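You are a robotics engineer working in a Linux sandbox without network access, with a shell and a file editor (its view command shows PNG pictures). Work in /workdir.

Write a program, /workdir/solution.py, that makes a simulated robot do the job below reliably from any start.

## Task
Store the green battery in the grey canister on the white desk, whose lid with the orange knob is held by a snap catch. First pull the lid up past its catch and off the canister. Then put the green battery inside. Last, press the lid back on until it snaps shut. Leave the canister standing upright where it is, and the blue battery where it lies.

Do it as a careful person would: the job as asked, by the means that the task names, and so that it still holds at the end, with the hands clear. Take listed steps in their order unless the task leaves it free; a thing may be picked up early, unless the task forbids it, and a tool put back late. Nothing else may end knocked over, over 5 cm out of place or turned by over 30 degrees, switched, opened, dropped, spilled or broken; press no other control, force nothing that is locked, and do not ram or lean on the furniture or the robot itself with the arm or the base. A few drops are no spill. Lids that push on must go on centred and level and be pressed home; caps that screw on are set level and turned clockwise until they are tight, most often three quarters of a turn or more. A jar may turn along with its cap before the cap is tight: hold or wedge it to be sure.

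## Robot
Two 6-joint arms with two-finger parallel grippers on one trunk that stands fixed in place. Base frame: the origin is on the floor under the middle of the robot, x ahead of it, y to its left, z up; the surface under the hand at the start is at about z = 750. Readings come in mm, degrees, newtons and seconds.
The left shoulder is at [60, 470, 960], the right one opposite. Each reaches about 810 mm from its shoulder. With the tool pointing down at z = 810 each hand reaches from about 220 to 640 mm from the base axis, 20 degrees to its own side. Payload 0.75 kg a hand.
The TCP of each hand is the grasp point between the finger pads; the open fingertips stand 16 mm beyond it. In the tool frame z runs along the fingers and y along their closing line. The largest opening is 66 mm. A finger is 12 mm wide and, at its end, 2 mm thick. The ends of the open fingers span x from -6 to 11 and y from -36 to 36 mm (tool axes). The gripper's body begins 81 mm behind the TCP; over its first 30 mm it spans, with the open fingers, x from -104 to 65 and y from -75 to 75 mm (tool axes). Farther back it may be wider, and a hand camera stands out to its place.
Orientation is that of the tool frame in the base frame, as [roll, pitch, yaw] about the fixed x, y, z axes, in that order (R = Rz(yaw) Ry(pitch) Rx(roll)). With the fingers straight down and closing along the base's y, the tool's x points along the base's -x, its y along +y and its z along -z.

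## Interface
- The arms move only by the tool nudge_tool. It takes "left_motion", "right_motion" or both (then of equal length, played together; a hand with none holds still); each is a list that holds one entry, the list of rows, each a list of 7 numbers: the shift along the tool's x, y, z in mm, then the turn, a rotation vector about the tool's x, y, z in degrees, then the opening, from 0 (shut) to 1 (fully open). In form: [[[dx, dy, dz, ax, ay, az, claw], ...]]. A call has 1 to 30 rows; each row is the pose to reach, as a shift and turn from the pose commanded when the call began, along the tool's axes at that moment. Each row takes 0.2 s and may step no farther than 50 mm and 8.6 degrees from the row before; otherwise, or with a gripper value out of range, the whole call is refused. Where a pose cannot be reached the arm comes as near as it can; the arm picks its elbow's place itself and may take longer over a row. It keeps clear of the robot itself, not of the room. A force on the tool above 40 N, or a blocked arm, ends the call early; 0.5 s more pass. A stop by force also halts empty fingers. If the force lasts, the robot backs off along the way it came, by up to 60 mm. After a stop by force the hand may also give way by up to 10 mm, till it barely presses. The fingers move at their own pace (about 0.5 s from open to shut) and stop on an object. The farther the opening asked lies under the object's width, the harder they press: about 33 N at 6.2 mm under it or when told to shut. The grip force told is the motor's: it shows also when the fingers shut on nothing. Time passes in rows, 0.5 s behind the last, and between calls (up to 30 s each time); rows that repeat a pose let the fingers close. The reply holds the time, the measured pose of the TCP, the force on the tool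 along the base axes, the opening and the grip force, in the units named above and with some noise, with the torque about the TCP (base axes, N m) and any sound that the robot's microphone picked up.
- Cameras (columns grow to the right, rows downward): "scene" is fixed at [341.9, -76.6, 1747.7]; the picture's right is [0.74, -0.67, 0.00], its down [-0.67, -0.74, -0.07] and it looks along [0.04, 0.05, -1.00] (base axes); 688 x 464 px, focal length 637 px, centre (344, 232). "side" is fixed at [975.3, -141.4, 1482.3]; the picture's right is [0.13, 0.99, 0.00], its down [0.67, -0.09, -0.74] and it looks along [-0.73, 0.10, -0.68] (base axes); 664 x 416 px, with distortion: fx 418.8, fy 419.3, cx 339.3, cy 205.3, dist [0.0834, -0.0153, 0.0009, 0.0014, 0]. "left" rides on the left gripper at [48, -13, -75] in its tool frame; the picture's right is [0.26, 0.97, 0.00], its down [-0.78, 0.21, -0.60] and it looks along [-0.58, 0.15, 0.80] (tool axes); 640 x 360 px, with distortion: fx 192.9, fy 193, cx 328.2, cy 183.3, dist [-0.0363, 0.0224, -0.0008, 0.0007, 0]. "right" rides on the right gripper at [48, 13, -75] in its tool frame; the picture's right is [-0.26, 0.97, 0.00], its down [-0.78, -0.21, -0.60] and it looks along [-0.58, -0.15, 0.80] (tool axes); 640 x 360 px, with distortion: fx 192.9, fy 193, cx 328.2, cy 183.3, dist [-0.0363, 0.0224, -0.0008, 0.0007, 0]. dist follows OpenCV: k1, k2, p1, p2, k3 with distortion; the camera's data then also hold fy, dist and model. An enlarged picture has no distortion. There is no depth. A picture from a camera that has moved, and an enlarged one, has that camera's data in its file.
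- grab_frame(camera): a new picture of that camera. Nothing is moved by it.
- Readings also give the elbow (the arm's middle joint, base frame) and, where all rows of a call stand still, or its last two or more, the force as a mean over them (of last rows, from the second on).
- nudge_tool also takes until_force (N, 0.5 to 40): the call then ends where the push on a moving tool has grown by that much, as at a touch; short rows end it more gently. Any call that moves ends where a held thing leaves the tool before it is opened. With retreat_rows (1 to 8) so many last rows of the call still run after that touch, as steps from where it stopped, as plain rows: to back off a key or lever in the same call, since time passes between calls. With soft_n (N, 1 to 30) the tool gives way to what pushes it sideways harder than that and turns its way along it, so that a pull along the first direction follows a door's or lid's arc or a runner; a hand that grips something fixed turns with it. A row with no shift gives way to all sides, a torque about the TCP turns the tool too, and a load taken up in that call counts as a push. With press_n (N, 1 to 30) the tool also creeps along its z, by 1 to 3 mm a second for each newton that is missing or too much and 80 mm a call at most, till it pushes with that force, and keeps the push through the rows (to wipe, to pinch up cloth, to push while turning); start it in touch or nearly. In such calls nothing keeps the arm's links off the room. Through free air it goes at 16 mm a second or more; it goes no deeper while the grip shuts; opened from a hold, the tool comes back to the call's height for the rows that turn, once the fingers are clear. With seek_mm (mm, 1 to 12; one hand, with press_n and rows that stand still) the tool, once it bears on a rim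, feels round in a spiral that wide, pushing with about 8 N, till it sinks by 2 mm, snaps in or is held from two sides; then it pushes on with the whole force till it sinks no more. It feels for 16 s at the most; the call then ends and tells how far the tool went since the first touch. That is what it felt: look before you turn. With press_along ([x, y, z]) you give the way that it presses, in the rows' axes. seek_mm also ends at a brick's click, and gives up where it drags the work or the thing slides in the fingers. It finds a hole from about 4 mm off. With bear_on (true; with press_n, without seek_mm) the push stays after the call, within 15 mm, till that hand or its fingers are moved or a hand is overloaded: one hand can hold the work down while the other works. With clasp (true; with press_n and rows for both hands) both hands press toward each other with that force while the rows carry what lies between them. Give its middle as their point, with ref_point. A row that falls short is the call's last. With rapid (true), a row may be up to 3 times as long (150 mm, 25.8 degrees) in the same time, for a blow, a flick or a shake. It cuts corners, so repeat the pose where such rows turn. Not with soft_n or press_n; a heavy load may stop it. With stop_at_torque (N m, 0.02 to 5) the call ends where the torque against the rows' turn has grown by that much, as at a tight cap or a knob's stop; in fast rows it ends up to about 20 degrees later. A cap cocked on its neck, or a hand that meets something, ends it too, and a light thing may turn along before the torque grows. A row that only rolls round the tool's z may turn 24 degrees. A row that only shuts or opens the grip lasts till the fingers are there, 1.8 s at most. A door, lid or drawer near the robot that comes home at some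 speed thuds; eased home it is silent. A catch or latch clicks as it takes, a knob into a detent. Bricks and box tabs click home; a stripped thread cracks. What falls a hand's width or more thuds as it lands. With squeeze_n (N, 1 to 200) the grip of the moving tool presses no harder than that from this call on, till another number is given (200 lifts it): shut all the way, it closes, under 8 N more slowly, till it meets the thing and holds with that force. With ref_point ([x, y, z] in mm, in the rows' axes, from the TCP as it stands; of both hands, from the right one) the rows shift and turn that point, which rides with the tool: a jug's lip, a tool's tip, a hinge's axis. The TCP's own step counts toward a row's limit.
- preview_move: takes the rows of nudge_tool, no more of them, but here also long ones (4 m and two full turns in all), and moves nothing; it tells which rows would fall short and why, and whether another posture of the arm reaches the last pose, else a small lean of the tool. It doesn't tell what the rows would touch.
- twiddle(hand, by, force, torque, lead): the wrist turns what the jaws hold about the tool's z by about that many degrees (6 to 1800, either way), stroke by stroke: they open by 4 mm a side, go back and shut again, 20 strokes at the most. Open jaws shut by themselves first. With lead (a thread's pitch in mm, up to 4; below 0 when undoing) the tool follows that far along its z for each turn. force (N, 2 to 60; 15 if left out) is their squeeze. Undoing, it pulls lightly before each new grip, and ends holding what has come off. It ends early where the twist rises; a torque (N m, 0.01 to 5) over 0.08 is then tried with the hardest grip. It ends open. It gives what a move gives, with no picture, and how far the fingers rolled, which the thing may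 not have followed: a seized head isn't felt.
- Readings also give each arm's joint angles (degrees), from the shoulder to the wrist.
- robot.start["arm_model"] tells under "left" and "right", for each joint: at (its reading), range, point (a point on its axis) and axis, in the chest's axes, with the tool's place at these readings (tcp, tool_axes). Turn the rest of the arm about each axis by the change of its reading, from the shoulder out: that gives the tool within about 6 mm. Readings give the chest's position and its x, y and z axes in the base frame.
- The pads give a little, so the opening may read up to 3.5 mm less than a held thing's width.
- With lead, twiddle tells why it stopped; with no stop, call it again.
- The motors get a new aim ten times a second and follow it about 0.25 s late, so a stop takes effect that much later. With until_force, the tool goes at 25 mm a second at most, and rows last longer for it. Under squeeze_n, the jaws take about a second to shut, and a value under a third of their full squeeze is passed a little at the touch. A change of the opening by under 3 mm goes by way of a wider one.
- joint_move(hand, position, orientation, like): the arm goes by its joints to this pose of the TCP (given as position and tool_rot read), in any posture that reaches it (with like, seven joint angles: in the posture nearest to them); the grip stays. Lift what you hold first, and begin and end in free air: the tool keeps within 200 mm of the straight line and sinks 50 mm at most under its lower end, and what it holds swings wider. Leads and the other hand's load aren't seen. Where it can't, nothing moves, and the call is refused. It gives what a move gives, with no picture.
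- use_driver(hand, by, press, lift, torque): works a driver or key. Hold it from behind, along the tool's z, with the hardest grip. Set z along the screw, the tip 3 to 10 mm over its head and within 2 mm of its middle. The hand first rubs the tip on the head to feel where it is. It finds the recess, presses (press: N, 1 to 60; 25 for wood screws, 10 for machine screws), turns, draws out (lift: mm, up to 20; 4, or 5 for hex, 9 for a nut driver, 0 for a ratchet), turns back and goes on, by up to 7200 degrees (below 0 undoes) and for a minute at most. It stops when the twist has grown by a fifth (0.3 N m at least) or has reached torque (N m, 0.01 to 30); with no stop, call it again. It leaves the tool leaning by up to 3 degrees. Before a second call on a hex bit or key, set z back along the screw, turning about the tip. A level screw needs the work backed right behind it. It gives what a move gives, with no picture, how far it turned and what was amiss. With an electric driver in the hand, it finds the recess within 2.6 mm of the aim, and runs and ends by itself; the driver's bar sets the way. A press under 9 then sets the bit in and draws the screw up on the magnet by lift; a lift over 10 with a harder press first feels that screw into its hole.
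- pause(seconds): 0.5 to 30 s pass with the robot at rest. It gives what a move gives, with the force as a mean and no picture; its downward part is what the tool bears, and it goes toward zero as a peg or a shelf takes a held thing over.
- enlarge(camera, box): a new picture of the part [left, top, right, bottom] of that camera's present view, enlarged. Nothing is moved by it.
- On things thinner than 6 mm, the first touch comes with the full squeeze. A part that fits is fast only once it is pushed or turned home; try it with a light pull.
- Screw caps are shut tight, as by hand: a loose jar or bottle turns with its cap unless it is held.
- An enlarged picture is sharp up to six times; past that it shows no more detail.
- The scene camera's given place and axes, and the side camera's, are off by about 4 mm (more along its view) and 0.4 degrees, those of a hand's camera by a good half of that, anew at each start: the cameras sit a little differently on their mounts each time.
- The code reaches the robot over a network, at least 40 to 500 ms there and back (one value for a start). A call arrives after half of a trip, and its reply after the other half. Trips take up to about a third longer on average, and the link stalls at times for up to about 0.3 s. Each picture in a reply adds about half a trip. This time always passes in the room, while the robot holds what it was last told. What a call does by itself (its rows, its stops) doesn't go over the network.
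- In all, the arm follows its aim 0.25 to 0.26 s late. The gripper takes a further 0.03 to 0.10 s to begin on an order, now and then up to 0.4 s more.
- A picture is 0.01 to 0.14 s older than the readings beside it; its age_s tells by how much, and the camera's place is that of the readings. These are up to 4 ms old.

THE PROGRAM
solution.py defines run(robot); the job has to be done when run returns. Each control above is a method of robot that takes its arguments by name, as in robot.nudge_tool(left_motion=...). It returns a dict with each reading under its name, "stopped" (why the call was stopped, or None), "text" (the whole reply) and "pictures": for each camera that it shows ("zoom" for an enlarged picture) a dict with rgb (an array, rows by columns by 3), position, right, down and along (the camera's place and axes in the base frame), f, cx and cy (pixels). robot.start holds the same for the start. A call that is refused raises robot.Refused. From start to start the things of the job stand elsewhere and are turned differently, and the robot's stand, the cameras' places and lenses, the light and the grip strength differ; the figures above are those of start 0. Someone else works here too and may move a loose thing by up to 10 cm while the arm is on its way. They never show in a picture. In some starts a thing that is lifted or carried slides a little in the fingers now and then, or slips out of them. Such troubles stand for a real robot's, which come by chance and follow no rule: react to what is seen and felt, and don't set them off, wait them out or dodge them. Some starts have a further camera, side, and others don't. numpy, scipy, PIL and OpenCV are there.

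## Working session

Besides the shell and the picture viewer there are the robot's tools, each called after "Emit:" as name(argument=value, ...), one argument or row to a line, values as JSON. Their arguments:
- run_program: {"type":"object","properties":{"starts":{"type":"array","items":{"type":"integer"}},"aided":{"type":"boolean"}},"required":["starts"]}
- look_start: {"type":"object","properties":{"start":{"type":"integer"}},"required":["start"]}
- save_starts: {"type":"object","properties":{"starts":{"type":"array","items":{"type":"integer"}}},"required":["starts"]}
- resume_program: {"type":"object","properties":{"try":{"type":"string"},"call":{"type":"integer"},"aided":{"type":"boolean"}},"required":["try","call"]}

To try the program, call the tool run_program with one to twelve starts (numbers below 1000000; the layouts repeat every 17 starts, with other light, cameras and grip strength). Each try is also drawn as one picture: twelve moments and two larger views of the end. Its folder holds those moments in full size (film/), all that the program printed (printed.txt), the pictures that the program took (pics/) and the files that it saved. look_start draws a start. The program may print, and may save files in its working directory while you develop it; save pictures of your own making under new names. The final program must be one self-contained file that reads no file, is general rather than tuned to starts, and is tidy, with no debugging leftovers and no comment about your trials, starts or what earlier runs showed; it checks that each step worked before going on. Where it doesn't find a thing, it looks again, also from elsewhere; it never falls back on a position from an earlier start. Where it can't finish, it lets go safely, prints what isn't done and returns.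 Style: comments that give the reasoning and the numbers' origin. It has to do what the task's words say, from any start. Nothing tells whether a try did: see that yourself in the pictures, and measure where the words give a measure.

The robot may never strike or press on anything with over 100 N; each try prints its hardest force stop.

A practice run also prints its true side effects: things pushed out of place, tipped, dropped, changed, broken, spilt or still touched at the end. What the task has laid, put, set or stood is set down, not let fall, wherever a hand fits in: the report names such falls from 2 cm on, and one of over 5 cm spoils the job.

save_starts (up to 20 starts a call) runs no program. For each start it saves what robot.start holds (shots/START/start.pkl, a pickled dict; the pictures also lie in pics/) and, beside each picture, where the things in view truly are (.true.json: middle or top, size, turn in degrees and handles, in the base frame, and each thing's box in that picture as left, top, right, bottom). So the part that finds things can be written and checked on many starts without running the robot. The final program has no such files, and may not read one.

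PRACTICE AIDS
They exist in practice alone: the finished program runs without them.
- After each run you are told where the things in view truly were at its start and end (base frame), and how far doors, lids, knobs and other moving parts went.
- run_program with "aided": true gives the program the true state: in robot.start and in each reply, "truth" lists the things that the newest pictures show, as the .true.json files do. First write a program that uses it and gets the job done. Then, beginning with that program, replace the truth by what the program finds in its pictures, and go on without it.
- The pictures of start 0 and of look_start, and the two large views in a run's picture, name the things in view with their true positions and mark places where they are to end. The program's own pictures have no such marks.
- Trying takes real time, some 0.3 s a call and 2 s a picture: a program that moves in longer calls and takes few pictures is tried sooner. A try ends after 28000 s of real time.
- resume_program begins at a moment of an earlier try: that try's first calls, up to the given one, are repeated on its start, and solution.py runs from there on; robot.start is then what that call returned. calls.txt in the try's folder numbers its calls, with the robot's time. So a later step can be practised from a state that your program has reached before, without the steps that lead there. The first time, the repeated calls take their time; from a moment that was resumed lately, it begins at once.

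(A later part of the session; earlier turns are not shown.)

```bash
cd /workdir; cat src/0_head.py src/1_vision.py
```

```text
"""Store the green battery in the grey canister and snap its lid back on.

The scene camera says roughly where things are.  The arms' readings are off by
millimetres and degrees, so every grip and every placing is aimed with the
hand's own camera, by fitting the outline of a known shape to its picture.
Lengths are in mm, angles in degrees, forces in N.
"""
import itertools

import cv2
import numpy as np
from scipy import ndimage
from scipy.signal import fftconvolve
from scipy.spatial.transform import Rotation

# Sizes of the things, measured in enlarged pictures.
DESK_Z = 750.0
CAN_RADIUS, CAN_HEIGHT = 53.0, 135.0
RIM_RADIUS = 52.0                 # the sharp edge that the mouth shows
RIM_Z = DESK_Z + CAN_HEIGHT
LID_RADIUS, LID_HEIGHT = 56.0, 44.0
SKIRT = 11.3                      # a shut lid's lower edge lies this far under the rim
KNOB_Z = 36.5                     # widest part of the knob, over the lid's lower edge
LID_PROFILE = [(54.6, 0.3), (54.5, 14.8), (54.0, 16.5), (52.5, 18.1), (50.1, 19.5), (42.1, 21.4)]
KNOB_PROFILE = [(9.1, 33.4), (10.2, 34.8), (10.7, 36.4), (10.5, 38.3), (9.9, 40.2), (9.1, 41.6), (7.7, 42.5)]
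CELL_RADIUS, CELL_LENGTH = 7.0, 49.2   # an AA battery ("cell" in the code), without its button
CELL_Z = DESK_Z + CELL_RADIUS
SLEEVE = (-23.4, 14.6)            # its coloured part, from its middle; the rest is a silver cap

# The gripper in the tool frame, from its data sheet and its outline in pictures.
OPEN = 66.0
TIP_Z = 16.0
TIP_X = (-1.3, 8.1)               # the straight end of a finger

UP = np.array([0.0, 0.0, 1.0])
FINGERS_DOWN = np.diag([-1.0, 1.0, -1.0])


class Trouble(Exception):
    """A step did not work; the job looks again and retries."""


# ---------------------------------------------------------------- geometry

def turn(vector):
    return Rotation.from_rotvec(np.asarray(vector, float), degrees=True).as_matrix()


def turn_vector(matrix):
    return Rotation.from_matrix(matrix).as_rotvec(degrees=True)


def about_y(angle):
    c, s = np.cos(np.radians(angle)), np.sin(np.radians(angle))
    return np.array([[c, 0, s], [0, 1, 0], [-s, 0, c]])


def about_z(angle):
    c, s = np.cos(np.radians(angle)), np.sin(np.radians(angle))
    return np.array([[c, -s, 0], [s, c, 0], [0, 0, 1]])


def length(vector):
    return np.linalg.norm(vector, axis=-1)


def unit(vector):
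    return vector / np.maximum(length(vector), 1e-9)[..., None]


def heading(vector):
    return float(np.degrees(np.arctan2(vector[1], vector[0])))


def wrap(angle):
    return (angle + 180.0) % 360.0 - 180.0


def angle_between(a, b):
    return float(np.degrees(np.arctan2(length(np.cross(a, b)), np.dot(a, b))))


def swing(a, b):
    """The smallest rotation that takes direction a to direction b."""
    return turn(unit(np.cross(a, b)) * angle_between(a, b))


def at_height(point, z):
    return np.array([point[0], point[1], z])


def leaning(yaw, lean):
    """Tool axes with the fingers leaning from straight down toward `yaw`, hand camera trailing."""
    return about_z(yaw) @ about_y(-lean) @ FINGERS_DOWN


class Pose:
    """A place p and axes R (columns)."""

    def __init__(self, p, R=np.eye(3)):
        self.p, self.R = np.array(p, float), np.array(R, float)

    def __matmul__(self, other):
        return Pose(self.apply(other.p), self.R @ other.R)

    def apply(self, points):
        return np.asarray(points, float) @ self.R.T + self.p

    def inverse(self):
        return Pose(-self.R.T @ self.p, self.R.T)

    def shifted(self, vector):
        return Pose(self.p + vector, self.R)

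    @property
    def axis(self):
        return self.R[:, 2]


def pose_with(point, place, R):
    """The tool pose of axes R that has the tool's `point` at `place`."""
    return Pose(place - R @ point, R)


# ---------------------------------------------------------------- pictures

def camera_pose(picture):
    axes = np.column_stack([picture[k] for k in ("right", "down", "along")])
    return Pose(picture["position"], Rotation.from_matrix(axes).as_matrix())      # the given axes are rounded


class View:
    """A picture together with its camera; `pose` overrides the camera's given place."""

    def __init__(self, picture, pose=None):
        self.rgb = picture["rgb"].astype(np.float32)
        self.pose = pose or camera_pose(picture)
        self.focal = np.array([picture["f"], picture.get("fy", picture["f"])])
        self.centre = np.array([picture["cx"], picture["cy"]])
        self.dist = np.array(picture.get("dist", np.zeros(5)), float)
        self.size = np.array(self.rgb.shape[1::-1])
        self.hidden = np.zeros(self.rgb.shape[:2], np.uint8)

    def project(self, points):
        local = self.pose.inverse().apply(points)
        x, y = (local[..., k] / np.maximum(local[..., 2], 1.0) for k in (0, 1))
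        k1, k2, p1, p2, k3 = self.dist
        r2 = np.minimum(x * x + y * y, 5.0)       # the lens model holds only inside the picture
        gain = 1 + r2 * (k1 + r2 * (k2 + r2 * k3))
        bent = [x * gain + 2 * p1 * x * y + p2 * (r2 + 2 * x * x),
                y * gain + 2 * p2 * x * y + p1 * (r2 + 2 * y * y)]
        return np.stack(bent, -1) * self.focal + self.centre

    def rays(self, pixels):
        bent = ((np.asarray(pixels, float) - self.centre) / self.focal).reshape(-1, 1, 2)
        flat = cv2.undistortPoints(bent, np.eye(3), self.dist).reshape(-1, 2)
        return unit(np.c_[flat, np.ones(len(flat))] @ self.pose.R.T)

    def on_level(self, pixels, z):
        rays = self.rays(pixels)
        return self.pose.p + rays * ((z - self.pose.p[2]) / np.minimum(rays[:, 2:], -1e-3))

    def shows(self, pixels):
        inside = np.all((pixels > 2) & (pixels < self.size - 2), axis=-1)
        index = np.clip(pixels, 0, self.size - 1).astype(int)
        return inside & (self.hidden[index[..., 1], index[..., 0]] == 0)

    def hide(self, points):
        """Leave out what the convex body with these corners covers."""
        hull = cv2.convexHull(np.clip(self.project(points), -2e4, 2e4).astype(np.int32))
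        cv2.fillConvexPoly(self.hidden, hull, 1)

    def box_round(self, points):
        """A box for `enlarge` that holds these points, at most the six times that stay sharp."""
        pixels = np.clip(self.project(points), 0, self.size)
        low, high = pixels.min(0), pixels.max(0)
        half = np.clip(((high - low) / self.size).max(), 1 / 6, 1) * self.size / 2
        middle = np.clip((low + high) / 2, half, self.size - half)
        return [int(round(v)) for v in (*(middle - half), *(middle + half))]

    def level_grid(self, middle, span, cell):
        """Points of a level square round `middle`, and their pixels."""
        steps = np.arange(-span, span + cell / 2, cell)
        x, y = np.meshgrid(steps, steps)
        points = middle + np.stack([x, y, 0 * x], -1)
        return points, self.project(points)

    def tint(self, colour):
        """How orange, green or blue each pixel is, with the light's cast taken out."""
        smooth = cv2.GaussianBlur(self.rgb, (0, 0), 0.7)
        some = smooth[::4, ::4].reshape(-1, 3)
        white = np.median(some[some.sum(1) >= np.median(some.sum(1))], axis=0) + 1
        r, g, b = np.moveaxis(smooth * white.mean() / white, -1, 0)
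        excess = {"orange": np.minimum(r - b, 3 * (r - g)) / 2,
                  "green": g - np.maximum(r, b), "blue": b - np.maximum(r, g)}[colour]
        return excess / (r + g + b + 40)          # the 40 keeps the grain of dark parts out

    def blobs(self, colour, faint=0.055):
        """Pixels of each clear patch of that colour, out to where it gets `faint`, the largest first.

        Glints and lettering part a patch, so pieces within its own width of it belong to it.
        """
        tint = self.tint(colour)
        mask = cv2.morphologyEx((tint > faint).astype(np.uint8), cv2.MORPH_CLOSE, np.ones((5, 5), np.uint8))
        count, labels = cv2.connectedComponents(mask)
        clear = np.bincount(labels[tint > 0.055], minlength=count)
        pieces = [np.argwhere(labels == k)[:, ::-1] + 0.5 for k in range(1, count) if clear[k] >= 12]
        groups = []
        for piece in sorted(pieces, key=len, reverse=True):
            near = [group for group in groups if length(group[0] - piece.mean(0)).min() < np.sqrt(len(group[0]))]
            if near:
                near[0].append(piece)
            else:
                groups.append([piece])
        return [np.vstack(group) for group in groups]


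class Camera:
    def __init__(self, robot, name):
        self.robot, self.name = robot, name
        self.first = robot.start["pictures"][name]

    def shoot(self, points, pose=None):
        """The whole picture, or one enlarged round these points as seen from `pose`."""
        if points is None:
            return self.robot.grab_frame(camera=self.name)["pictures"][self.name]
        box = View(self.first, pose).box_round(points)
        return self.robot.enlarge(camera=self.name, box=box)["pictures"]["zoom"]

    def look(self, points=None):
        return View(self.shoot(points))


def sample(image, pixels):
    x, y = ((pixels[..., k] - 0.5).astype(np.float32) for k in (0, 1))
    return cv2.remap(image, x, y, cv2.INTER_LINEAR, borderMode=cv2.BORDER_REPLICATE)


def lathe(profile, count=96):
    """Points on the circles (radius, height) of a round body."""
    angle = np.linspace(0, 2 * np.pi, count, endpoint=False)
    return np.concatenate([np.c_[r * np.cos(angle), r * np.sin(angle), np.full(count, z)] for r, z in profile])


def ball(middle, radius):
    return middle + radius * lathe([(0, -1), (0.7, -0.7), (1, 0), (0.7, 0.7), (0, 1)], 12)


# An outline is a function of a view and of the thing's pose.  It gives the
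# curves that show as edges from there, as points in the thing's own frame.

def silhouette(view, pose, points, count):
    pixels = view.project(pose.apply(points))
    hull = cv2.convexHull(pixels.astype(np.float32), returnPoints=False).ravel()
    hull = np.r_[hull, hull[0]]
    along = np.r_[0, np.cumsum(length(np.diff(pixels[hull], axis=0)))]
    even = np.linspace(0, along[-1], count, endpoint=False)
    return np.column_stack([np.interp(even, along, points[hull, k]) for k in range(3)])


def lid_outline(view, pose):
    return [silhouette(view, pose, lathe(LID_PROFILE), 140), silhouette(view, pose, lathe(KNOB_PROFILE), 50)]


def rim_outline(view, pose):
    return [lathe([(RIM_RADIUS, 0.0)], 160)]


def sleeve_ends(view, pose):
    """The arcs at which a battery's sleeve ends, short of its sides, where the gloss drowns its colour."""
    eye = pose.inverse().apply(view.pose.p)
    half = np.arccos(min(CELL_RADIUS / max(length(eye[:2]), 1e-6), 0.99))
    angle = np.arctan2(eye[1], eye[0]) + 0.85 * np.linspace(-half, half, 14)
    arc = CELL_RADIUS * np.c_[np.cos(angle), np.sin(angle), 0 * angle]
    return [arc + UP * end for end in SLEEVE]


def cell_outline(view, pose):
    body = lathe([(CELL_RADIUS, -CELL_LENGTH / 2), (CELL_RADIUS, CELL_LENGTH / 2)], 48)
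    return [silhouette(view, pose, body, 100)] + sleeve_ends(view, pose)


def finger_section(side, opening, back, margin=0.0):
    """Corners of a finger's cross-section, `back` mm from its tip.

    The fingers are wedges; the slopes are read off their outline in pictures.
    """
    xs = (TIP_X[0] - 0.36 * back - margin, TIP_X[1] + 0.22 * back + margin)
    ys = (opening / 2 + 0.10 * back - margin, opening / 2 + 1.8 + 0.45 * back + margin)
    return np.array([[x, side * y, TIP_Z - back] for x in xs for y in ys])


def fingers_outline(view, pose):
    curves = []
    for side in (-1, 1):
        tip, near, far = (finger_section(side, OPEN, back) for back in (0, 1, 32))
        curves += [np.linspace(near[k], far[k], 14) for k in (0, 3)]
        curves.append(np.linspace(tip[0], tip[2], 12)[1:-1])
    return curves


def fit_outline(view, outline, guess, shift, tilt):
    """Move `guess` until the outline lies on edges of the picture.

    `shift` (mm) and `tilt` (degrees) say how far off the guess may be.  Returns
    the pose and the share of the visible outline that has an edge under it.
    Glints and shadows make edges too, so the first rounds let random handfuls
    of edges vote for a pose; the later ones refine it on the nearest edges.
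    """
    image = 100 * np.log(cv2.GaussianBlur(view.rgb, (0, 0), 0.7) + 60)   # contrast, not brightness
    spread = np.r_[np.full(3, shift), np.full(2, tilt)]
    random = np.random.default_rng(0)
    pose, share = guess, 0.0

    def moved(step):
        step = step * spread
        return Pose(pose.p + step[:3], pose.R @ turn([*step[3:], 0]))

    for scope in (2.0, 0.7, 0, 0, 0):
        curves = outline(view, pose)
        points = np.concatenate(curves)
        pixels = view.project(pose.apply(points))
        along = unit(np.concatenate([np.gradient(view.project(pose.apply(c)), axis=0) for c in curves]))
        seen = view.shows(pixels)
        if seen.sum() < 20:
            return pose, 0.0
        points, pixels, along = points[seen], pixels[seen], along[seen]
        across = along[:, ::-1] * [1, -1]
        slope = np.column_stack([np.sum((view.project(moved(0.01 * e).apply(points)) - pixels) * across, 1) / 0.01
                                 for e in np.eye(5)])

        # Edge strength across the outline, every quarter pixel, averaged a little along it.
        reach = int(np.clip(scope * np.median(length(slope)), 5, 70))
        offsets = np.arange(-4 * reach, 4 * reach + 1) / 4
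        line = pixels[:, None] + across[:, None] * offsets[:, None]
        profile = np.mean([sample(image, line + k * along[:, None]) for k in (-1.5, 0, 1.5)], axis=0)
        strength = 4 * length(ndimage.gaussian_filter1d(profile, 2.5, axis=1, order=1))
        edge = (strength == ndimage.maximum_filter1d(strength, 13, axis=1)) & (strength > 1.5) & view.shows(line)
        edge[:, [0, -1]] = False
        weight = edge * strength / (strength + 4)     # a very strong edge counts no more than a clear one
        if edge.sum() < 10:
            return pose, 0.0

        if scope:
            rows, columns = np.nonzero(edge)
            odds = weight[rows, columns] ** 3
            pick = random.choice(len(rows), (3000, 5), p=odds / odds.sum())
            a, b = slope[rows[pick]], offsets[columns[pick]]
            a[::2, 3:] = 0                            # handfuls of three hit more often
            at = a.transpose(0, 2, 1)
            steps = np.linalg.solve(at @ a + 0.3 * np.eye(5), at @ b[..., None])[..., 0]
            steps[0] = 0
            reward = ndimage.grey_dilation(weight, structure=-(np.arange(-10, 11)[None] / 10.0) ** 2)
            reward[:, [0, -1]] = 0
            index = np.clip(np.round(4 * (steps @ slope.T + reach)), 0, len(offsets) - 1).astype(int)
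            votes = reward[np.arange(len(points)), index].mean(1) - 0.004 * np.sum(steps ** 2, 1)
            step = steps[votes.argmax()]
        else:
            step = np.zeros(5)

        for tolerance in (2.0, 1.0, 0.5):
            gap = np.abs(offsets - (slope @ step)[:, None])
            pull = weight / (1 + (gap / tolerance) ** 2) ** 2
            best = pull.argmax(1)
            weighted = slope * pull.max(1)[:, None]
            step = np.linalg.solve(weighted.T @ slope + np.eye(5), weighted.T @ offsets[best])
        share = float(np.mean((edge & (gap < 1.0)).any(1)))
        pose = moved(step)
    return pose, share


def find_ring(view, middle, radius, span):
    """The middle of the level circle of that radius that shows best within `span` of `middle`."""
    points, pixels = view.level_grid(middle, span + radius + 5, 1.0)
    grey = sample(100 * np.log(cv2.GaussianBlur(view.rgb.mean(2), (0, 0), 1.0) + 60), pixels)
    down, right = np.gradient(grey)
    # Squaring the gradient drops its sign: the ring may be lighter or darker than what is behind it.
    edges = (right + 1j * down) ** 2 * view.shows(pixels)
    edges /= np.abs(edges) + 2.0
    steps = np.arange(-int(radius) - 5, int(radius) + 6)
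    spoke = steps[None] + 1j * steps[:, None]
    ring = np.exp(-((np.abs(spoke) - radius) / 2.0) ** 2 - 2j * np.angle(spoke))
    score = fftconvolve(edges, ring, mode="same").real
    score[length(points - middle) > span] = -np.inf
    return points[np.unravel_index(score.argmax(), score.shape)]


def find_patches(view, colour, z, long, wide):
    """Middle and direction of each patch of that colour that, at height z, looks that long and wide."""
    found = []
    for pixels in view.blobs(colour):
        points = view.on_level(pixels, z)
        sight = view.on_level(pixels.mean(0), z)[0] - view.pose.p
        spread = np.linalg.eigvalsh(np.cov(view.rays(pixels).T))[1:]
        size = length(sight) * np.sqrt(12 * np.maximum(spread, 0))    # the sides of a rectangle that spreads so
        if long[0] < size[1] < long[1] and wide[0] < size[0] < wide[1] and sight[2] < -20:
            smear = sight[:2] / sight[2] * size[0] / 4    # its thickness draws it out along a slanting sight
            axes = np.linalg.eigh(np.cov(points[:, :2].T) - np.outer(smear, smear))[1]
            found.append((view.pose.p + sight, np.r_[axes[:, 1], 0]))
    return found


def find_knobs(view, heights):
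    """Where the lid would lie at each of these heights, for each orange patch of its knob's size."""
    return [Pose(p - UP * KNOB_Z) for z in heights for p, _ in find_patches(view, "orange", z + KNOB_Z, (12, 36), (8, 28))]


# Each of these gives the thing's pose, or None where the view does not show it.

def best_fit(view, outline, guesses, shift, tilt):
    fits = [fit_outline(view, outline, guess, shift, tilt) for guess in guesses]
    pose, share = max(fits, key=lambda fit: fit[1], default=(None, 0))
    return pose if share > 0.55 else None         # chance edges cover less than half of an outline


def find_lid(view, heights, shift, tilt):
    """The lid, found by its knob, with its lower edge near one of these heights."""
    return best_fit(view, lid_outline, find_knobs(view, heights), shift, tilt)


def find_rim(view, near, span, tilt):
    return best_fit(view, rim_outline, [Pose(find_ring(view, near, RIM_RADIUS, span))], 4.0, tilt)


def find_cell(view, colour, near):
    """The battery of that colour nearest to `near`, roughly: by its sleeve alone."""
    cells = [Pose(p, swing(UP, axis)) for p, axis in find_patches(view, colour, CELL_Z, (12, 56), (6, 24))]
    return min(cells, key=lambda cell: length(cell.p - near), default=None)


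def fit_cell(view, guess, tilt):
    """The green battery, exactly; the guess need only have about its direction, either way round."""
    blobs = view.blobs("green", 0.022)            # its gloss makes part of it pale
    if not blobs:
        return None
    patch = cv2.convexHull(blobs[0].astype(np.float32))

    def sleeve(cell):
        return cv2.convexHull(view.project(cell.apply(np.vstack(sleeve_ends(view, cell)))).astype(np.float32))

    def sight_and_size(hull):
        moments = cv2.moments(hull)
        area = max(moments["m00"], 1.0)
        return view.rays([moments["m10"] / area, moments["m01"] / area])[0], np.sqrt(area)

    def onto_patch(cell, scale):
        """Move it till its sleeve has the patch's middle, and `scale` times its size."""
        sight, size = sight_and_size(patch)
        for _ in range(6):
            own_sight, own_size = sight_and_size(sleeve(cell))
            away = swing(own_sight, sight) @ (cell.p - view.pose.p)
            cell = Pose(view.pose.p + away * np.clip(own_size / size / scale, 0.9, 1.1), cell.R)
        return cell

    def overlap(cell):
        common = cv2.intersectConvexConvex(sleeve(cell), patch)[0]
        return common / max(cv2.contourArea(sleeve(cell)) + cv2.contourArea(patch) - common, 1.0)

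    guesses = [onto_patch(Pose(guess.p, guess.R @ about_y(flip)), scale) for flip in (0, 180) for scale in (0.97, 1.02, 1.08)]
    fits = [fit_outline(view, cell_outline, cell, 3.0, tilt) for cell in guesses + [guess]]
    score, cell = max(((share + overlap(cell), cell) for cell, share in fits), key=lambda fit: fit[0])
    return cell if score > 1.25 else None
```

```bash
cd /workdir; cat src/2_arm.py src/3_plan.py
```

```text
# ---------------------------------------------------------------- the arms

class Arm:
    """One arm: its kinematics, its commanded pose and its camera.

    Joints are (base, shoulder, elbow, forearm roll, wrist pitch, wrist roll),
    signed as the right arm reads them.  Poses handed in and out are the tool's
    true ones as far as known: `skew` turns the axes as read into the true axes.
    """

    # A joint stays stuck until its command leads it by about this much, and
    # shoulder and elbow hang lower by about so many degrees a metre of lever;
    # both from comparing commands with readings in free air.
    FRICTION = np.array([0.08, 0.95, 0.25, 0.12, 0.2, 0.12])
    SAG = np.array([2.6, 1.4])
    CARGO = {"lid": [(point, 13) for point in lathe([(45, 11)], 12)],     # balls that cover a held thing
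             "battery": [(UP * z, 10) for z in (-17, 0, 17)]}

    def __init__(self, robot, side, sounds):
        self.robot, self.side, self.sounds = robot, side, sounds
        model = robot.start["arm_model"][side]
        joints = np.array(model["point"])
        self.shoulder = joints[1] + np.round(robot.start["chest position"])
        self.upper, self.fore = length(joints[3] - joints[1]), length(joints[5] - joints[3])
        self.hand = length(model["tcp"] - joints[5])
        upper = joints[3] - joints[1]
        outward = unit((joints[5] - joints[1]) * [1, 1, 0])
        self.kink = heading([upper[2], upper @ outward]) - model["at"][1]   # the upper arm is cranked
        self.limits = np.delete(model["range"], 2, axis=0).T      # the third of the seven joints is fixed
        mirror = -1 if side == "left" else 1
        self.signs = np.array([mirror, 1, 1, mirror, 1, mirror])
        self.rest = self.signs * [70.0, -25, 108, 0, 97, 0]     # folded over the robot, out of the cameras' way

        self.skew = np.eye(3)
        self.read(robot.start)
        self.claw = self.opening / OPEN
        self.camera = Camera(robot, side)
        self.mount = self.reading.inverse() @ camera_pose(self.camera.first)
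        self.mount_error, self.mount_share = np.zeros(3), 0.5
        self.cargo, self.held = None, None    # what the fingers hold, and its pose in the tool frame
        self.command = self.reading           # rows count from the commanded pose, which no reading tells
        self.aim = self.joints
        self.lead, self.trim = np.zeros(6), np.zeros(6)
        self.resting = self.balls(self.rest)

    # Kinematics

    def links(self, q):
        """Elbow, wrist and tool pose, as they would be read at joints q."""
        base = about_z(q[0])
        elbow = self.shoulder + base @ about_y(q[1] + self.kink)[:, 2] * self.upper
        forearm = base @ about_y(q[1] + q[2])
        wrist = elbow + forearm[:, 2] * self.fore
        R = forearm @ about_z(q[3]) @ about_y(q[4]) @ about_z(q[5])
        return elbow, wrist, Pose(wrist + R[:, 2] * self.hand, R)

    def pose_at(self, q):
        return self.links(q)[2] @ Pose(np.zeros(3), self.skew)

    def postures(self, read):
        """Both sets of joints, elbow up, at which the tool reads as this pose."""
        wrist = read.p - read.axis * self.hand - self.shoulder
        cosine = (wrist @ wrist - self.upper ** 2 - self.fore ** 2) / (2 * self.upper * self.fore)
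        bend = np.arccos(np.clip(cosine, -1, 1))
        rise = heading([self.upper + self.fore * np.cos(bend), self.fore * np.sin(bend)])
        arm = [heading(wrist), angle_between(UP, wrist) - rise - self.kink, np.degrees(bend) + self.kink]
        rest = (about_z(arm[0]) @ about_y(arm[1] + arm[2])).T @ read.R
        roll, pitch, twist = heading(rest[:, 2]), angle_between(UP, rest[:, 2]), heading([-rest[2, 0], rest[2, 1]])
        return [np.r_[arm, roll, pitch, twist], np.r_[arm, wrap(roll + 180), -pitch, wrap(twist + 180)]]

    def solve(self, pose, near=(0, 0, 0, 0, 80, 0)):
        """Joints for a true pose, with the wrist as nearly as may be as in `near`.

        The readings are truest with the wrist bent down, hence the default.
        """
        return min(self.postures(Pose(pose.p, pose.R @ self.skew.T)),
                   key=lambda q: length((q - near)[3:] * [1, 1, 0.3]))

    def slack(self, pose):
        """How much farther the arm could stretch at this pose."""
        return self.upper + self.fore - length(pose.p - pose.R @ self.skew[2] * self.hand - self.shoulder)

    def least_lean(self, place, slack):
        """How far the fingers must lean outward to get to `place` with that much reach to spare."""
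        leans = (lean for lean in range(0, 42, 2) if self.slack(Pose(place, self.outward(place, lean))) > slack)
        return next(leans, 42)

    def outward(self, place, lean=0.0):
        return leaning(heading(place - self.shoulder), lean)

    def allows(self, q, spare=5.0):
        """Plans keep `spare` degrees off the joints' ends, for corrections and for feeling down."""
        return bool(np.all((q >= self.limits[0] + spare) & (q <= self.limits[1] - spare)))

    def balls(self, q, opening=None):
        """Balls (x, y, z, radius) that cover forearm, gripper and load at joints q."""
        elbow, wrist, read = self.links(q)
        half = (opening or self.claw * OPEN or self.opening) / 2
        tool = [(3, side * (half + 1 + 0.27 * back), TIP_Z - back, 4 + 0.37 * back)
                for side in (-1, 1) for back in (6, 20, 38, 60)]
        tool += [(3, y, -86, 23) for y in (-60, -30, 0, 30, 60)]          # finger rail
        tool += [(51, self.mount.p[1], -79, 14), (-78, 0, -125, 36)]      # the two camera housings
        tool += [(0, 0, z, 38) for z in (-125, -165, -200)]               # motor and wrist
        if self.cargo:
            tool += [(*self.held.apply(point), radius) for point, radius in self.CARGO[self.cargo]]
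        tool = np.array(tool, float)
        tool[:, :3] = Pose(read.p, read.R @ self.skew).apply(tool[:, :3])
        return np.vstack([tool, np.c_[np.linspace(elbow, wrist, 8), np.full(8, 36)]])

    # Readings

    def read(self, reply):
        axes = Rotation.from_euler("xyz", reply[self.side + "_tool_rot"], degrees=True).as_matrix()
        self.reading = Pose(reply[self.side + "_position"], axes)
        # The pose is told more finely than the joint angles, which only pick the posture.
        told = np.delete(reply[self.side + "_joint angles"], 2) * self.signs
        self.joints = min(self.postures(self.reading), key=lambda q: length(wrap(q - told)))
        self.opening = reply[self.side + "_grip_width"]
        self.force = np.array(reply[self.side + "_wrist_force"])
        if reply.get("heard"):
            self.sounds.append(str(reply["heard"]))

    @property
    def pose(self):
        return Pose(self.reading.p, self.reading.R @ self.skew)

    # Moving

    def drive(self, q):
        """The pose to command so that the joints come to rest at q."""
        # The lead swings over to the new side within a quarter of its own width.
        self.lead = np.clip(self.lead + 4 * (q - self.aim), -self.FRICTION, self.FRICTION)
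        self.aim = q
        elbow, wrist, tool = self.links(q)
        weight = (wrist + tool.p) / 2
        outward = about_z(q[0])[:, 0]
        sag = self.SAG * [(weight - self.shoulder) @ outward, (weight - elbow) @ outward] / 1000
        return self.links(q + self.lead + self.trim - np.r_[0, sag, 0, 0, 0])[2]

    def resync(self):
        """Command the present pose outright, so that the commanded pose is known and nothing is pressed."""
        self.aim, self.lead, self.trim = self.joints, np.zeros(6), np.zeros(6)
        self.command = self.drive(self.joints)
        try:
            self.read(self.robot.joint_move(
                hand=self.side, position=self.command.p.tolist(),
                orientation=Rotation.from_matrix(self.command.R).as_euler("xyz", degrees=True).tolist(),
                like=np.insert(self.joints * self.signs, 2, 0).tolist()))
        except self.robot.Refused:
            pass      # the arm rests near its command anyhow, and `settle` takes up the rest

    def send(self, commands):
        """Play commanded poses, one a row, with rows put in where a step would be too long."""
        poses = []
        for before, after in zip([self.command] + commands, commands):
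            shift, spin = after.p - before.p, turn_vector(after.R @ before.R.T)
            count = int(max(length(shift) / 48, length(spin) / 8.3)) + 1
            poses += [Pose(before.p + shift * t, turn(spin * t) @ before.R) for t in np.arange(1, count + 1) / count]
        for first in range(0, len(poses), 30):
            batch = poses[first:first + 30]
            steps = [self.command.inverse() @ pose for pose in batch]
            rows = [[*step.p.tolist(), *turn_vector(step.R).tolist(), float(self.claw)] for step in steps]
            reply = self.robot.nudge_tool(**{self.side + "_motion": [rows]})
            self.command = batch[-1]
            self.read(reply)
            fault = reply["stopped"] or next((reply[key] for key in reply if "out of reach" in key), None)
            if self.cargo and self.opening < 6:       # both things are at least twice as wide
                fault, self.cargo = f"the {self.cargo} slipped out of the fingers", None
            if fault:
                self.resync()
                raise Trouble(f"the {self.side} arm's move ended early: {fault}")

    def sweep(self, stations):
        """Go through these joint sets in free air, starting and ending gently."""
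        stations = np.array([self.aim, *stations])
        # At most about 30 mm or 6 degrees a row, as each joint carries the tool.
        effort = np.r_[0, np.cumsum(np.abs(np.diff(stations, axis=0) / [3, 3, 4, 8, 6, 8]).max(1) + 1e-6)]
        count = int(1.3 * effort[-1]) + 2
        eased = effort[-1] * (1 - np.cos(np.pi * np.arange(1, count + 1) / count)) / 2
        self.trim = np.zeros(6)
        self.send([self.drive(np.array([np.interp(t, effort, joint) for joint in stations.T])) for t in eased])

    def slide(self, goal, step=8.0):
        """Go to `goal` in a straight line, `step` mm a row."""
        if self.slack(goal) < 1 or not self.allows(self.solve(goal, self.aim), 1.5):
            raise Trouble(f"the {self.side} arm does not reach {np.round(goal.p)}")
        start = self.pose_at(self.aim)
        shift, spin = goal.p - start.p, turn_vector(goal.R @ start.R.T)
        count = int(max(length(shift) / step, length(spin) / 3)) + 1
        self.send([self.drive(self.solve(Pose(start.p + shift * t, turn(spin * t) @ start.R), self.aim))
                   for t in np.arange(1, count + 1) / count])

    def settle(self, goal, point, within, rounds=6):
        """Trim the command until the tool's `point` reads `within` (sideways, up) mm of where `goal` has it."""
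        def error(q):
            pose = self.pose_at(q)
            return np.r_[goal.apply(point) - pose.apply(point), turn_vector(goal.R @ pose.R.T)]

        for left in range(rounds, -1, -1):
            miss = error(self.joints)
            if length(miss[:2]) < within[0] and abs(miss[2]) < within[1] and length(miss[3:5]) < 1.2:
                return True
            if not left or length(miss[:3]) > 25:     # so far off, something is in the way
                return False
            slope = np.column_stack([(miss - error(self.joints + 0.01 * e)) / 0.01 for e in np.eye(6)])
            change = np.linalg.solve(slope.T @ slope + 0.1 * np.eye(6), slope.T @ miss)
            if abs(change[1]) < 0.5:                  # too little for the sticky shoulder: the others make up for it
                slope[:, 1] = 0
                change = np.linalg.solve(slope.T @ slope + 0.1 * np.eye(6), slope.T @ miss)
            self.trim += 0.8 * change
            self.lead = np.clip(self.lead + change, -self.FRICTION, self.FRICTION)
            self.send([self.drive(self.aim)])

    def grip(self, opening):
        """Set the fingers; the rows that stand still outlast their delay and travel."""
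        self.claw = opening / OPEN
        self.send([self.command] * 2)

    def take(self, cargo, pose, widths):
        """Shut the fingers on the thing at `pose` and check by their opening that it is there."""
        self.grip(0)
        if not widths[0] < self.opening < widths[1]:
            raise Trouble(f"the fingers shut to {self.opening} mm, not on the {cargo}")
        self.cargo, self.held = cargo, self.pose.inverse() @ pose

    def release(self, opening):
        self.cargo = None
        self.grip(opening)

    def touch_down(self, goal, point, margin):
        """Lower the tool until the desk bears it, which is expected within `margin` of `goal`, and ease off.

        A stretched arm gives way by a millimetre a newton, so there the touch shows
        as the tool staying behind; a folded arm is stiff, and there it shows as force.
        The shoulder may stick for up to 7 mm, so an early touch needs more to be believed.
        """
        self.slide(goal.shifted(UP * margin), 5)
        friction = self.force[2]
        self.settle(goal.shifted(UP * margin), point, (1.5, 1.2), 3)
        for height in np.arange(margin - 5, -margin - 10, -2.5):
            self.slide(goal.shifted(UP * height), 3)
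            above = self.pose.p[2] - goal.p[2]
            if above - height > np.interp(above, (0, 4), (3, 9)) or self.force[2] - friction > 7:
                self.resync()
                return
        raise Trouble(f"the {self.side} hand feels no desk at {np.round(goal.p)}")

    def set_down(self, goal, opening):
        """Let the desk take the cargo over, let go, and tell where it lies."""
        self.touch_down(goal, self.held.p, 15)
        self.release(opening)
        return self.pose @ self.held

    # The hand's camera

    def look(self, points=None):
        """A picture, enlarged round these points, with the camera's true place and the fingers left out."""
        picture = self.camera.shoot(points, self.pose @ self.mount)
        view = View(picture, self.pose @ self.mount.shifted(self.mount_error))
        for side in (-1, 1):
            wedge = [finger_section(side, self.opening, back, margin) for back, margin in ((-1, 1), (42, 1.5), (58, 9))]
            view.hide(self.pose.apply(np.vstack(wedge[:2])))
            view.hide(self.pose.apply(np.vstack(wedge[1:])))
        return view

    def calibrate(self):
        """Find how the camera sits on its mount from the fingers, when they are wide open.

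        They show best against the white desk, so the clearest view so far counts.
        """
        if self.claw < 1:
            return
        corners = np.vstack([finger_section(side, OPEN, back, 4) for side in (-1, 1) for back in (-6, 25)])
        picture = self.camera.shoot(corners, self.mount)
        fingers, share = fit_outline(View(picture, self.mount), fingers_outline, Pose(np.zeros(3)), 4.0, 0.001)
        if share > self.mount_share:
            self.mount_error, self.mount_share = -fingers.p, share

    def level(self, seen, axis):
        """A thing whose true axis is known shows the hand's own tilt; correct the hand and the thing."""
        pose = self.pose
        back = swing(seen.axis, axis)
        self.skew = self.reading.R.T @ back @ pose.R
        return Pose(pose.p + back @ (seen.p - pose.p), swing(UP, axis))


# ---------------------------------------------------------------- planning

PLATE_X, PLATE_Z = 183.0, 835.0           # front edge and top of the plate that the arms stand on
KNOB_GRIP = np.array([2.5, 0.0, 7.5])     # the knob's widest part here leaves the tips 4 mm over the lid
DEEPEST = 66.0                            # the TCP under the rim; rail and hand camera meet the rim at 71
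FLOOR_Z = CELL_Z + 4                      # a battery's middle on the canister's floor
LONGEST_FALL = 44.0                       # of that middle; the battery's lower end falls less far

# Reach to spare.  In a nearly straight arm the joints' friction reads as a force of
# 16 N over the sine of the elbow's bend, and 40 N stop the move; these give 25 and 37 N.
EASY_SLACK, LEAST_SLACK = 38.0, 15.0


class Desk:
    """A map of the bare desk: the largest light, plain area round some places known to be on it."""

    CELL = 4.0

    def __init__(self, scene, hand, places):
        self.places = [at_height(place, DESK_Z) for place in places]
        self.points, pixels = scene.level_grid(np.mean(self.places, axis=0), 420, self.CELL)
        # A hand's camera fills in where the scene camera's view ends.  It may point
        # 4 degrees off, which is 30 mm on the desk right under it, and more farther out.
        filled = (self.room_in(self.bare(hand)) > 30) & (length((self.points - hand.pose.p)[..., :2]) < 450)
        self.room = self.room_in(np.where(scene.shows(pixels), self.bare(scene), filled))

    def bare(self, view):
        pixels = view.project(self.points)
        shade = np.log(sample(cv2.GaussianBlur(view.rgb.mean(2), (0, 0), 2.0), pixels) + 20)
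        near = np.min([length(self.points - place) for place in self.places], axis=0) < 160
        light = shade > np.percentile(shade[near], 80) - 0.45         # shadows pass, the floor does not
        plain = light & (np.hypot(*np.gradient(shade)) < 0.017) & view.shows(pixels)
        labels, _ = ndimage.label(ndimage.binary_opening(plain, iterations=5))
        return labels == 1 + np.bincount(labels[near], minlength=2)[1:].argmax()

    def room_in(self, area):
        return self.CELL * ndimage.distance_transform_edt(np.pad(area, 1))[1:-1, 1:-1]

    def spots(self, least):
        """Places, 24 mm apart, with at least that much bare desk all round, and how much they have.

        A white wall looks like more desk, so only the ground near the things counts.
        """
        points, room = self.points[::6, ::6], self.room[::6, ::6]
        good = (room >= least) & (length(points - np.mean(self.places, axis=0)) < 300)
        return list(zip(points[good], room[good]))

    def room_at(self, place):
        column, row = np.clip((place - self.points[0, 0])[:2] / self.CELL + 0.5, 0, len(self.room) - 1).astype(int)
        return self.room[row, column]


def gaps_to_post(balls, middle, radius, top):
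    """Distance of each ball from an upright cylinder on the desk."""
    beside, above = length(balls[:, :2] - middle[:2]) - radius, balls[:, 2] - top
    outside = np.hypot(np.maximum(beside, 0), np.maximum(above, 0))
    return outside + np.minimum(np.maximum(beside, above), 0) - balls[:, 3]


def short_of(value, wanted):
    return max(0.0, wanted - value)


def knob_grip(arm, place, lean):
    """The tool pose that holds the knob of a level lid at `place`."""
    return pose_with(KNOB_GRIP, place + UP * KNOB_Z, arm.outward(place, lean))


def lid_lean(arm, places):
    """The lean at which the arm can hold the lid 50 mm higher than the rim over all these places."""
    return max(arm.least_lean(at_height(place, RIM_Z + 50 + KNOB_Z + KNOB_GRIP[2]), EASY_SLACK) for place in places)


def carrying_lid(arm, place, axis=UP):
    """The tool pose that has the lid at `place` with that axis, however it sits in the fingers."""
    R = arm.outward(place)
    return pose_with(arm.held.p, place, swing(UP, axis) @ swing(R @ arm.held.axis, UP) @ R)


def plunge(arm, rim, depth):
    """The tool pose, as upright as the reach lets it be, with the TCP that far inside the canister."""
    lean = arm.least_lean(rim - UP * depth, np.interp(depth, (-70, DEEPEST), (EASY_SLACK, LEAST_SLACK + 3)))
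    depth = min(depth, DEEPEST - 60 * np.tan(np.radians(lean)))       # leaning lowers the hand camera
    return pose_with(np.array([1.0, 0.0, -depth]), rim, arm.outward(rim, lean))


class CellGrip:
    """A grip on a lying battery, with the fingers leaning toward `yaw`, which is `slant` off its axis.

    The gripper is wider than the canister and cannot reach its floor.  So the
    usual grip is across one end: when the fingers are upright, the battery
    points down and its free end gets as near to the floor as it can.  The
    closing fingers straighten out a slant of up to 30 degrees.  A grip from
    end to end only serves to fetch the battery from an awkward place.
    """

    KINDS = list(itertools.product((0, -10, 10, -20, 20, -30, 30, 90, -70, 70), range(0, 61, 4)))   # slant, lean

    def __init__(self, arm, yaw, slant, lean):
        self.arm, self.yaw, self.slant, self.lean = arm, yaw, slant, lean
        self.R = leaning(yaw, lean)
        self.end_to_end = abs(slant) > 45
        self.opening = 63 if self.end_to_end else 28 + 0.3 * abs(slant)       # about 7 mm to spare on either side
        # The fingers' lowest corner is on the desk: a battery held 2 mm nearer to the
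        # tips gets squeezed out.  Its end stands out behind their rear edge, which
        # slopes by 12.4 degrees.
        edge = np.array([TIP_X[1], 0, TIP_Z]) - about_y(-12.4)[:, 2] * CELL_RADIUS / np.cos(np.radians(lean + 12.4))
        behind = 17 if self.end_to_end else 3 + 0.14 * abs(slant)
        self.middle = edge - about_y(lean)[:, 0] * (CELL_LENGTH / 2 - behind)

    def at(self, place):
        """The tool pose that has the battery's middle at `place`."""
        return pose_with(self.middle, place, self.R)

    def depth_of(self, held):
        """How far a battery, at that pose in the tool, has its axis from the fingers' lowest corner."""
        offset = held.p - [TIP_X[1], 0, TIP_Z]
        return -(offset - held.axis * (offset @ held.axis)) @ about_y(self.lean)[:, 2]

    def unlike(self, other):
        """The angle between two grips, up to 60, which also stands for the other arm."""
        return min(length(turn_vector(self.R @ other.R.T)), 60) if self.arm is other.arm else 60


class Room:
    """Where things were last seen, and the moves that keep clear of them."""

    def __init__(self, arms):
        self.arms = arms
        self.desk = None
        self.can = None                   # the middle of its rim
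        self.lid = self.green = self.blue = None
        self.missed = []                  # grips that did not get the battery; a retry goes another way

    def other(self, arm):
        return self.arms[arm is self.arms[0]]

    def nearer_arm(self):
        return min(self.arms, key=lambda arm: length(self.can - arm.shoulder))

    def clearance(self, balls, other):
        """Distance of each of an arm's balls from the things, the robot's plate and the other arm's balls."""
        posts = []
        if self.can is not None:
            posts.append((self.can, CAN_RADIUS, RIM_Z))
        if self.lid:
            posts += [(self.lid.p, LID_RADIUS, self.lid.p[2] + 24), (self.lid.p, 11, self.lid.p[2] + LID_HEIGHT)]
        if self.blue:
            posts.append((self.blue.p, 32, CELL_Z + CELL_RADIUS))
        plate = np.hypot(np.maximum(balls[:, 0] - PLATE_X, 0), np.maximum(balls[:, 2] - PLATE_Z, 0))
        apart = (length(balls[:, None, :3] - other[:, :3]) - other[:, 3]).min(1)
        return np.min([np.minimum(plate, apart) - balls[:, 3]] + [gaps_to_post(balls, *post) for post in posts], axis=0)

    def way(self, arm, goal):
        """Stations to the joints `goal`, with the hand raised at either end where that helps.

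        The moving tool trails by some 20 mm and a load may swing down, so nearness
        costs until the gap is about 70 mm.
        """
        other = self.other(arm).balls(self.other(arm).aim)

        def gaps(q):
            balls = arm.balls(q)
            return np.minimum(self.clearance(balls, other), balls[:, 2] - balls[:, 3] - DESK_Z)

        def nearness(a, b):
            steps = np.abs((b - a) / [2, 2, 3, 5, 5, 8]).max()        # of about 20 mm
            along = np.array([gaps(q) for q in np.linspace(a, b, int(steps) + 2)])
            return steps * np.exp(-along / 15).sum(1).mean() if along.min() > least else np.inf

        def raised(end):
            """By the shoulder alone, which any reach allows; or the canister's height up, or up and back."""
            pose = arm.pose_at(end)
            lifts = [pose.shifted(UP * 140), pose.shifted((UP - pose.axis) * 80)]
            stations = [end - rise * np.eye(6)[1] for rise in (0, 8, 16, 26)]
            stations += [arm.solve(lift, end) for lift in lifts if arm.slack(lift) > EASY_SLACK]
            return [(q, 0.01 * np.abs(q - end).max() + nearness(end, q)) for q in stations if arm.allows(q)]

        least = min(gaps(arm.aim).min() - 4, gaps(goal).min() - 4, 12)
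        pairs = itertools.product(raised(arm.aim), raised(goal))
        return cheapest([(first + nearness(a, b) + last, [a, b, goal]) for (a, first), (b, last) in pairs],
                        f"there is no clear way for the {arm.side} arm")

    def gap(self, arm, pose, opening):
        return self.clearance(arm.balls(arm.solve(pose), opening), self.other(arm).resting).min()

    def strain(self, arm, pose, opening=OPEN):
        """How awkward it is to come down on this pose from 40 mm above; infinite where it can't be done.

        The weights make each shortfall comparable with a millimetre of the battery's fall.
        """
        poses = [pose, pose.shifted(UP * 40)]
        slack = min(map(arm.slack, poses))
        if slack < LEAST_SLACK:
            return np.inf
        joints = [arm.solve(pose) for pose in poses]
        if not all(map(arm.allows, joints)) or np.abs(joints[0] - joints[1]).max() > 40:
            return np.inf
        gap = min(self.gap(arm, pose, opening) for pose in poses)
        if gap < 3:
            return np.inf
        bend = min(abs(q[4]) for q in joints)         # a straight wrist has to spin to make small turns
        under_wrist = self.desk.room_at(pose.p - pose.axis * arm.hand)    # over bare desk nothing is in its way
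        return (0.3 * short_of(slack, EASY_SLACK) + 0.25 * short_of(gap, 30) + 2 * short_of(gap, 12)
                + 0.25 * short_of(bend, 20) + 0.02 * short_of(under_wrist, 80))

    def fall(self, grip):
        """How far the battery's middle would drop in the canister."""
        if grip.end_to_end:
            return np.inf
        return plunge(grip.arm, self.can, DEEPEST).apply(grip.middle)[2] - self.can[2] + RIM_Z - FLOOR_Z

    def cell_grip(self, cell, present=None, kinds=CellGrip.KINDS):
        """The cost and the best of the grips on this battery, keeping near a `present` one."""
        twice = LONGEST_FALL + 8                      # the cost of laying it down and taking it again
        best = np.inf, None
        for (slant, lean), arm, sign in itertools.product(kinds, self.arms, (-1, 1)):
            grip = CellGrip(arm, heading(sign * cell.axis) + slant, slant, lean)
            cost = self.strain(arm, grip.at(cell.p), grip.opening)
            cost += 0.3 * min(abs(slant), 90 - abs(slant)) + 0.2 * abs(lean - 40)
            if cost < best[0]:
                fall = self.fall(grip)
                cost += fall if fall < LONGEST_FALL else twice
                cost += 0.15 * grip.unlike(present or grip) + sum(short_of(grip.unlike(old), 25) for old in self.missed)
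                best = min(best, (cost, grip), key=lambda choice: choice[0])
        return best

    def cell_spot(self, grip):
        """The tool pose, if any, that lays the held battery where a grip for a shorter fall can be had."""
        arm, best = grip.arm, (np.inf, None)
        for (spot, room), turned in itertools.product(self.desk.spots(50)[::2], range(-80, 81, 20)):
            place, yaw = at_height(spot, CELL_Z), heading(spot - arm.shoulder) + turned
            pose = CellGrip(arm, yaw, grip.slant, grip.lean).at(place)
            cost = self.strain(arm, pose) + 0.02 * length(place - self.green.p) + 0.1 * short_of(room, 90)
            if cost < best[0]:
                laid = Pose(place, about_z(yaw + 90 * grip.end_to_end) @ about_y(90))
                more, second = self.cell_grip(laid, kinds=[(0, 28), (0, 40)])
                if cost + more < best[0] and self.fall(second) < self.fall(grip) - 5:
                    best = cost + more, pose
        return best[1]

    def lid_spot(self):
        """An arm and a free spot for the lid, near the canister and out of the way to the green battery."""
        grip = self.cell_grip(self.green)[1]
        reaching = grip.arm.balls(grip.arm.solve(grip.at(self.green.p))) if grip else np.array([[*self.green.p, 30]])
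        choices = []
        for arm, (spot, room) in itertools.product(self.arms, self.desk.spots(LID_RADIUS + 14)):
            lean = lid_lean(arm, [self.can, spot])
            apart = min(gaps_to_post(reaching, spot, LID_RADIUS, DESK_Z + LID_HEIGHT).min(),
                        length(spot - self.green.p) - LID_RADIUS - CELL_LENGTH / 2)
            if lean <= 40 and apart > 15:
                cost = self.strain(arm, knob_grip(arm, spot, lean)) + 0.4 * lean + 0.02 * length(spot - self.can)
                if self.blue:                         # the lid is better not carried over it
                    cost += 0.05 * short_of(length((np.linspace(spot, self.can) - self.blue.p)[:, :2]).min(), 90)
                choices.append((cost + 0.15 * short_of(room, 110) + 0.2 * short_of(apart, 60), (arm, spot)))
        return cheapest(choices, "there is no free spot for the lid within reach")


def cheapest(choices, complaint):
    cost, choice = min(choices, key=lambda pair: pair[0], default=(np.inf, None))
    if cost == np.inf:
        raise Trouble(complaint)
    return choice
```

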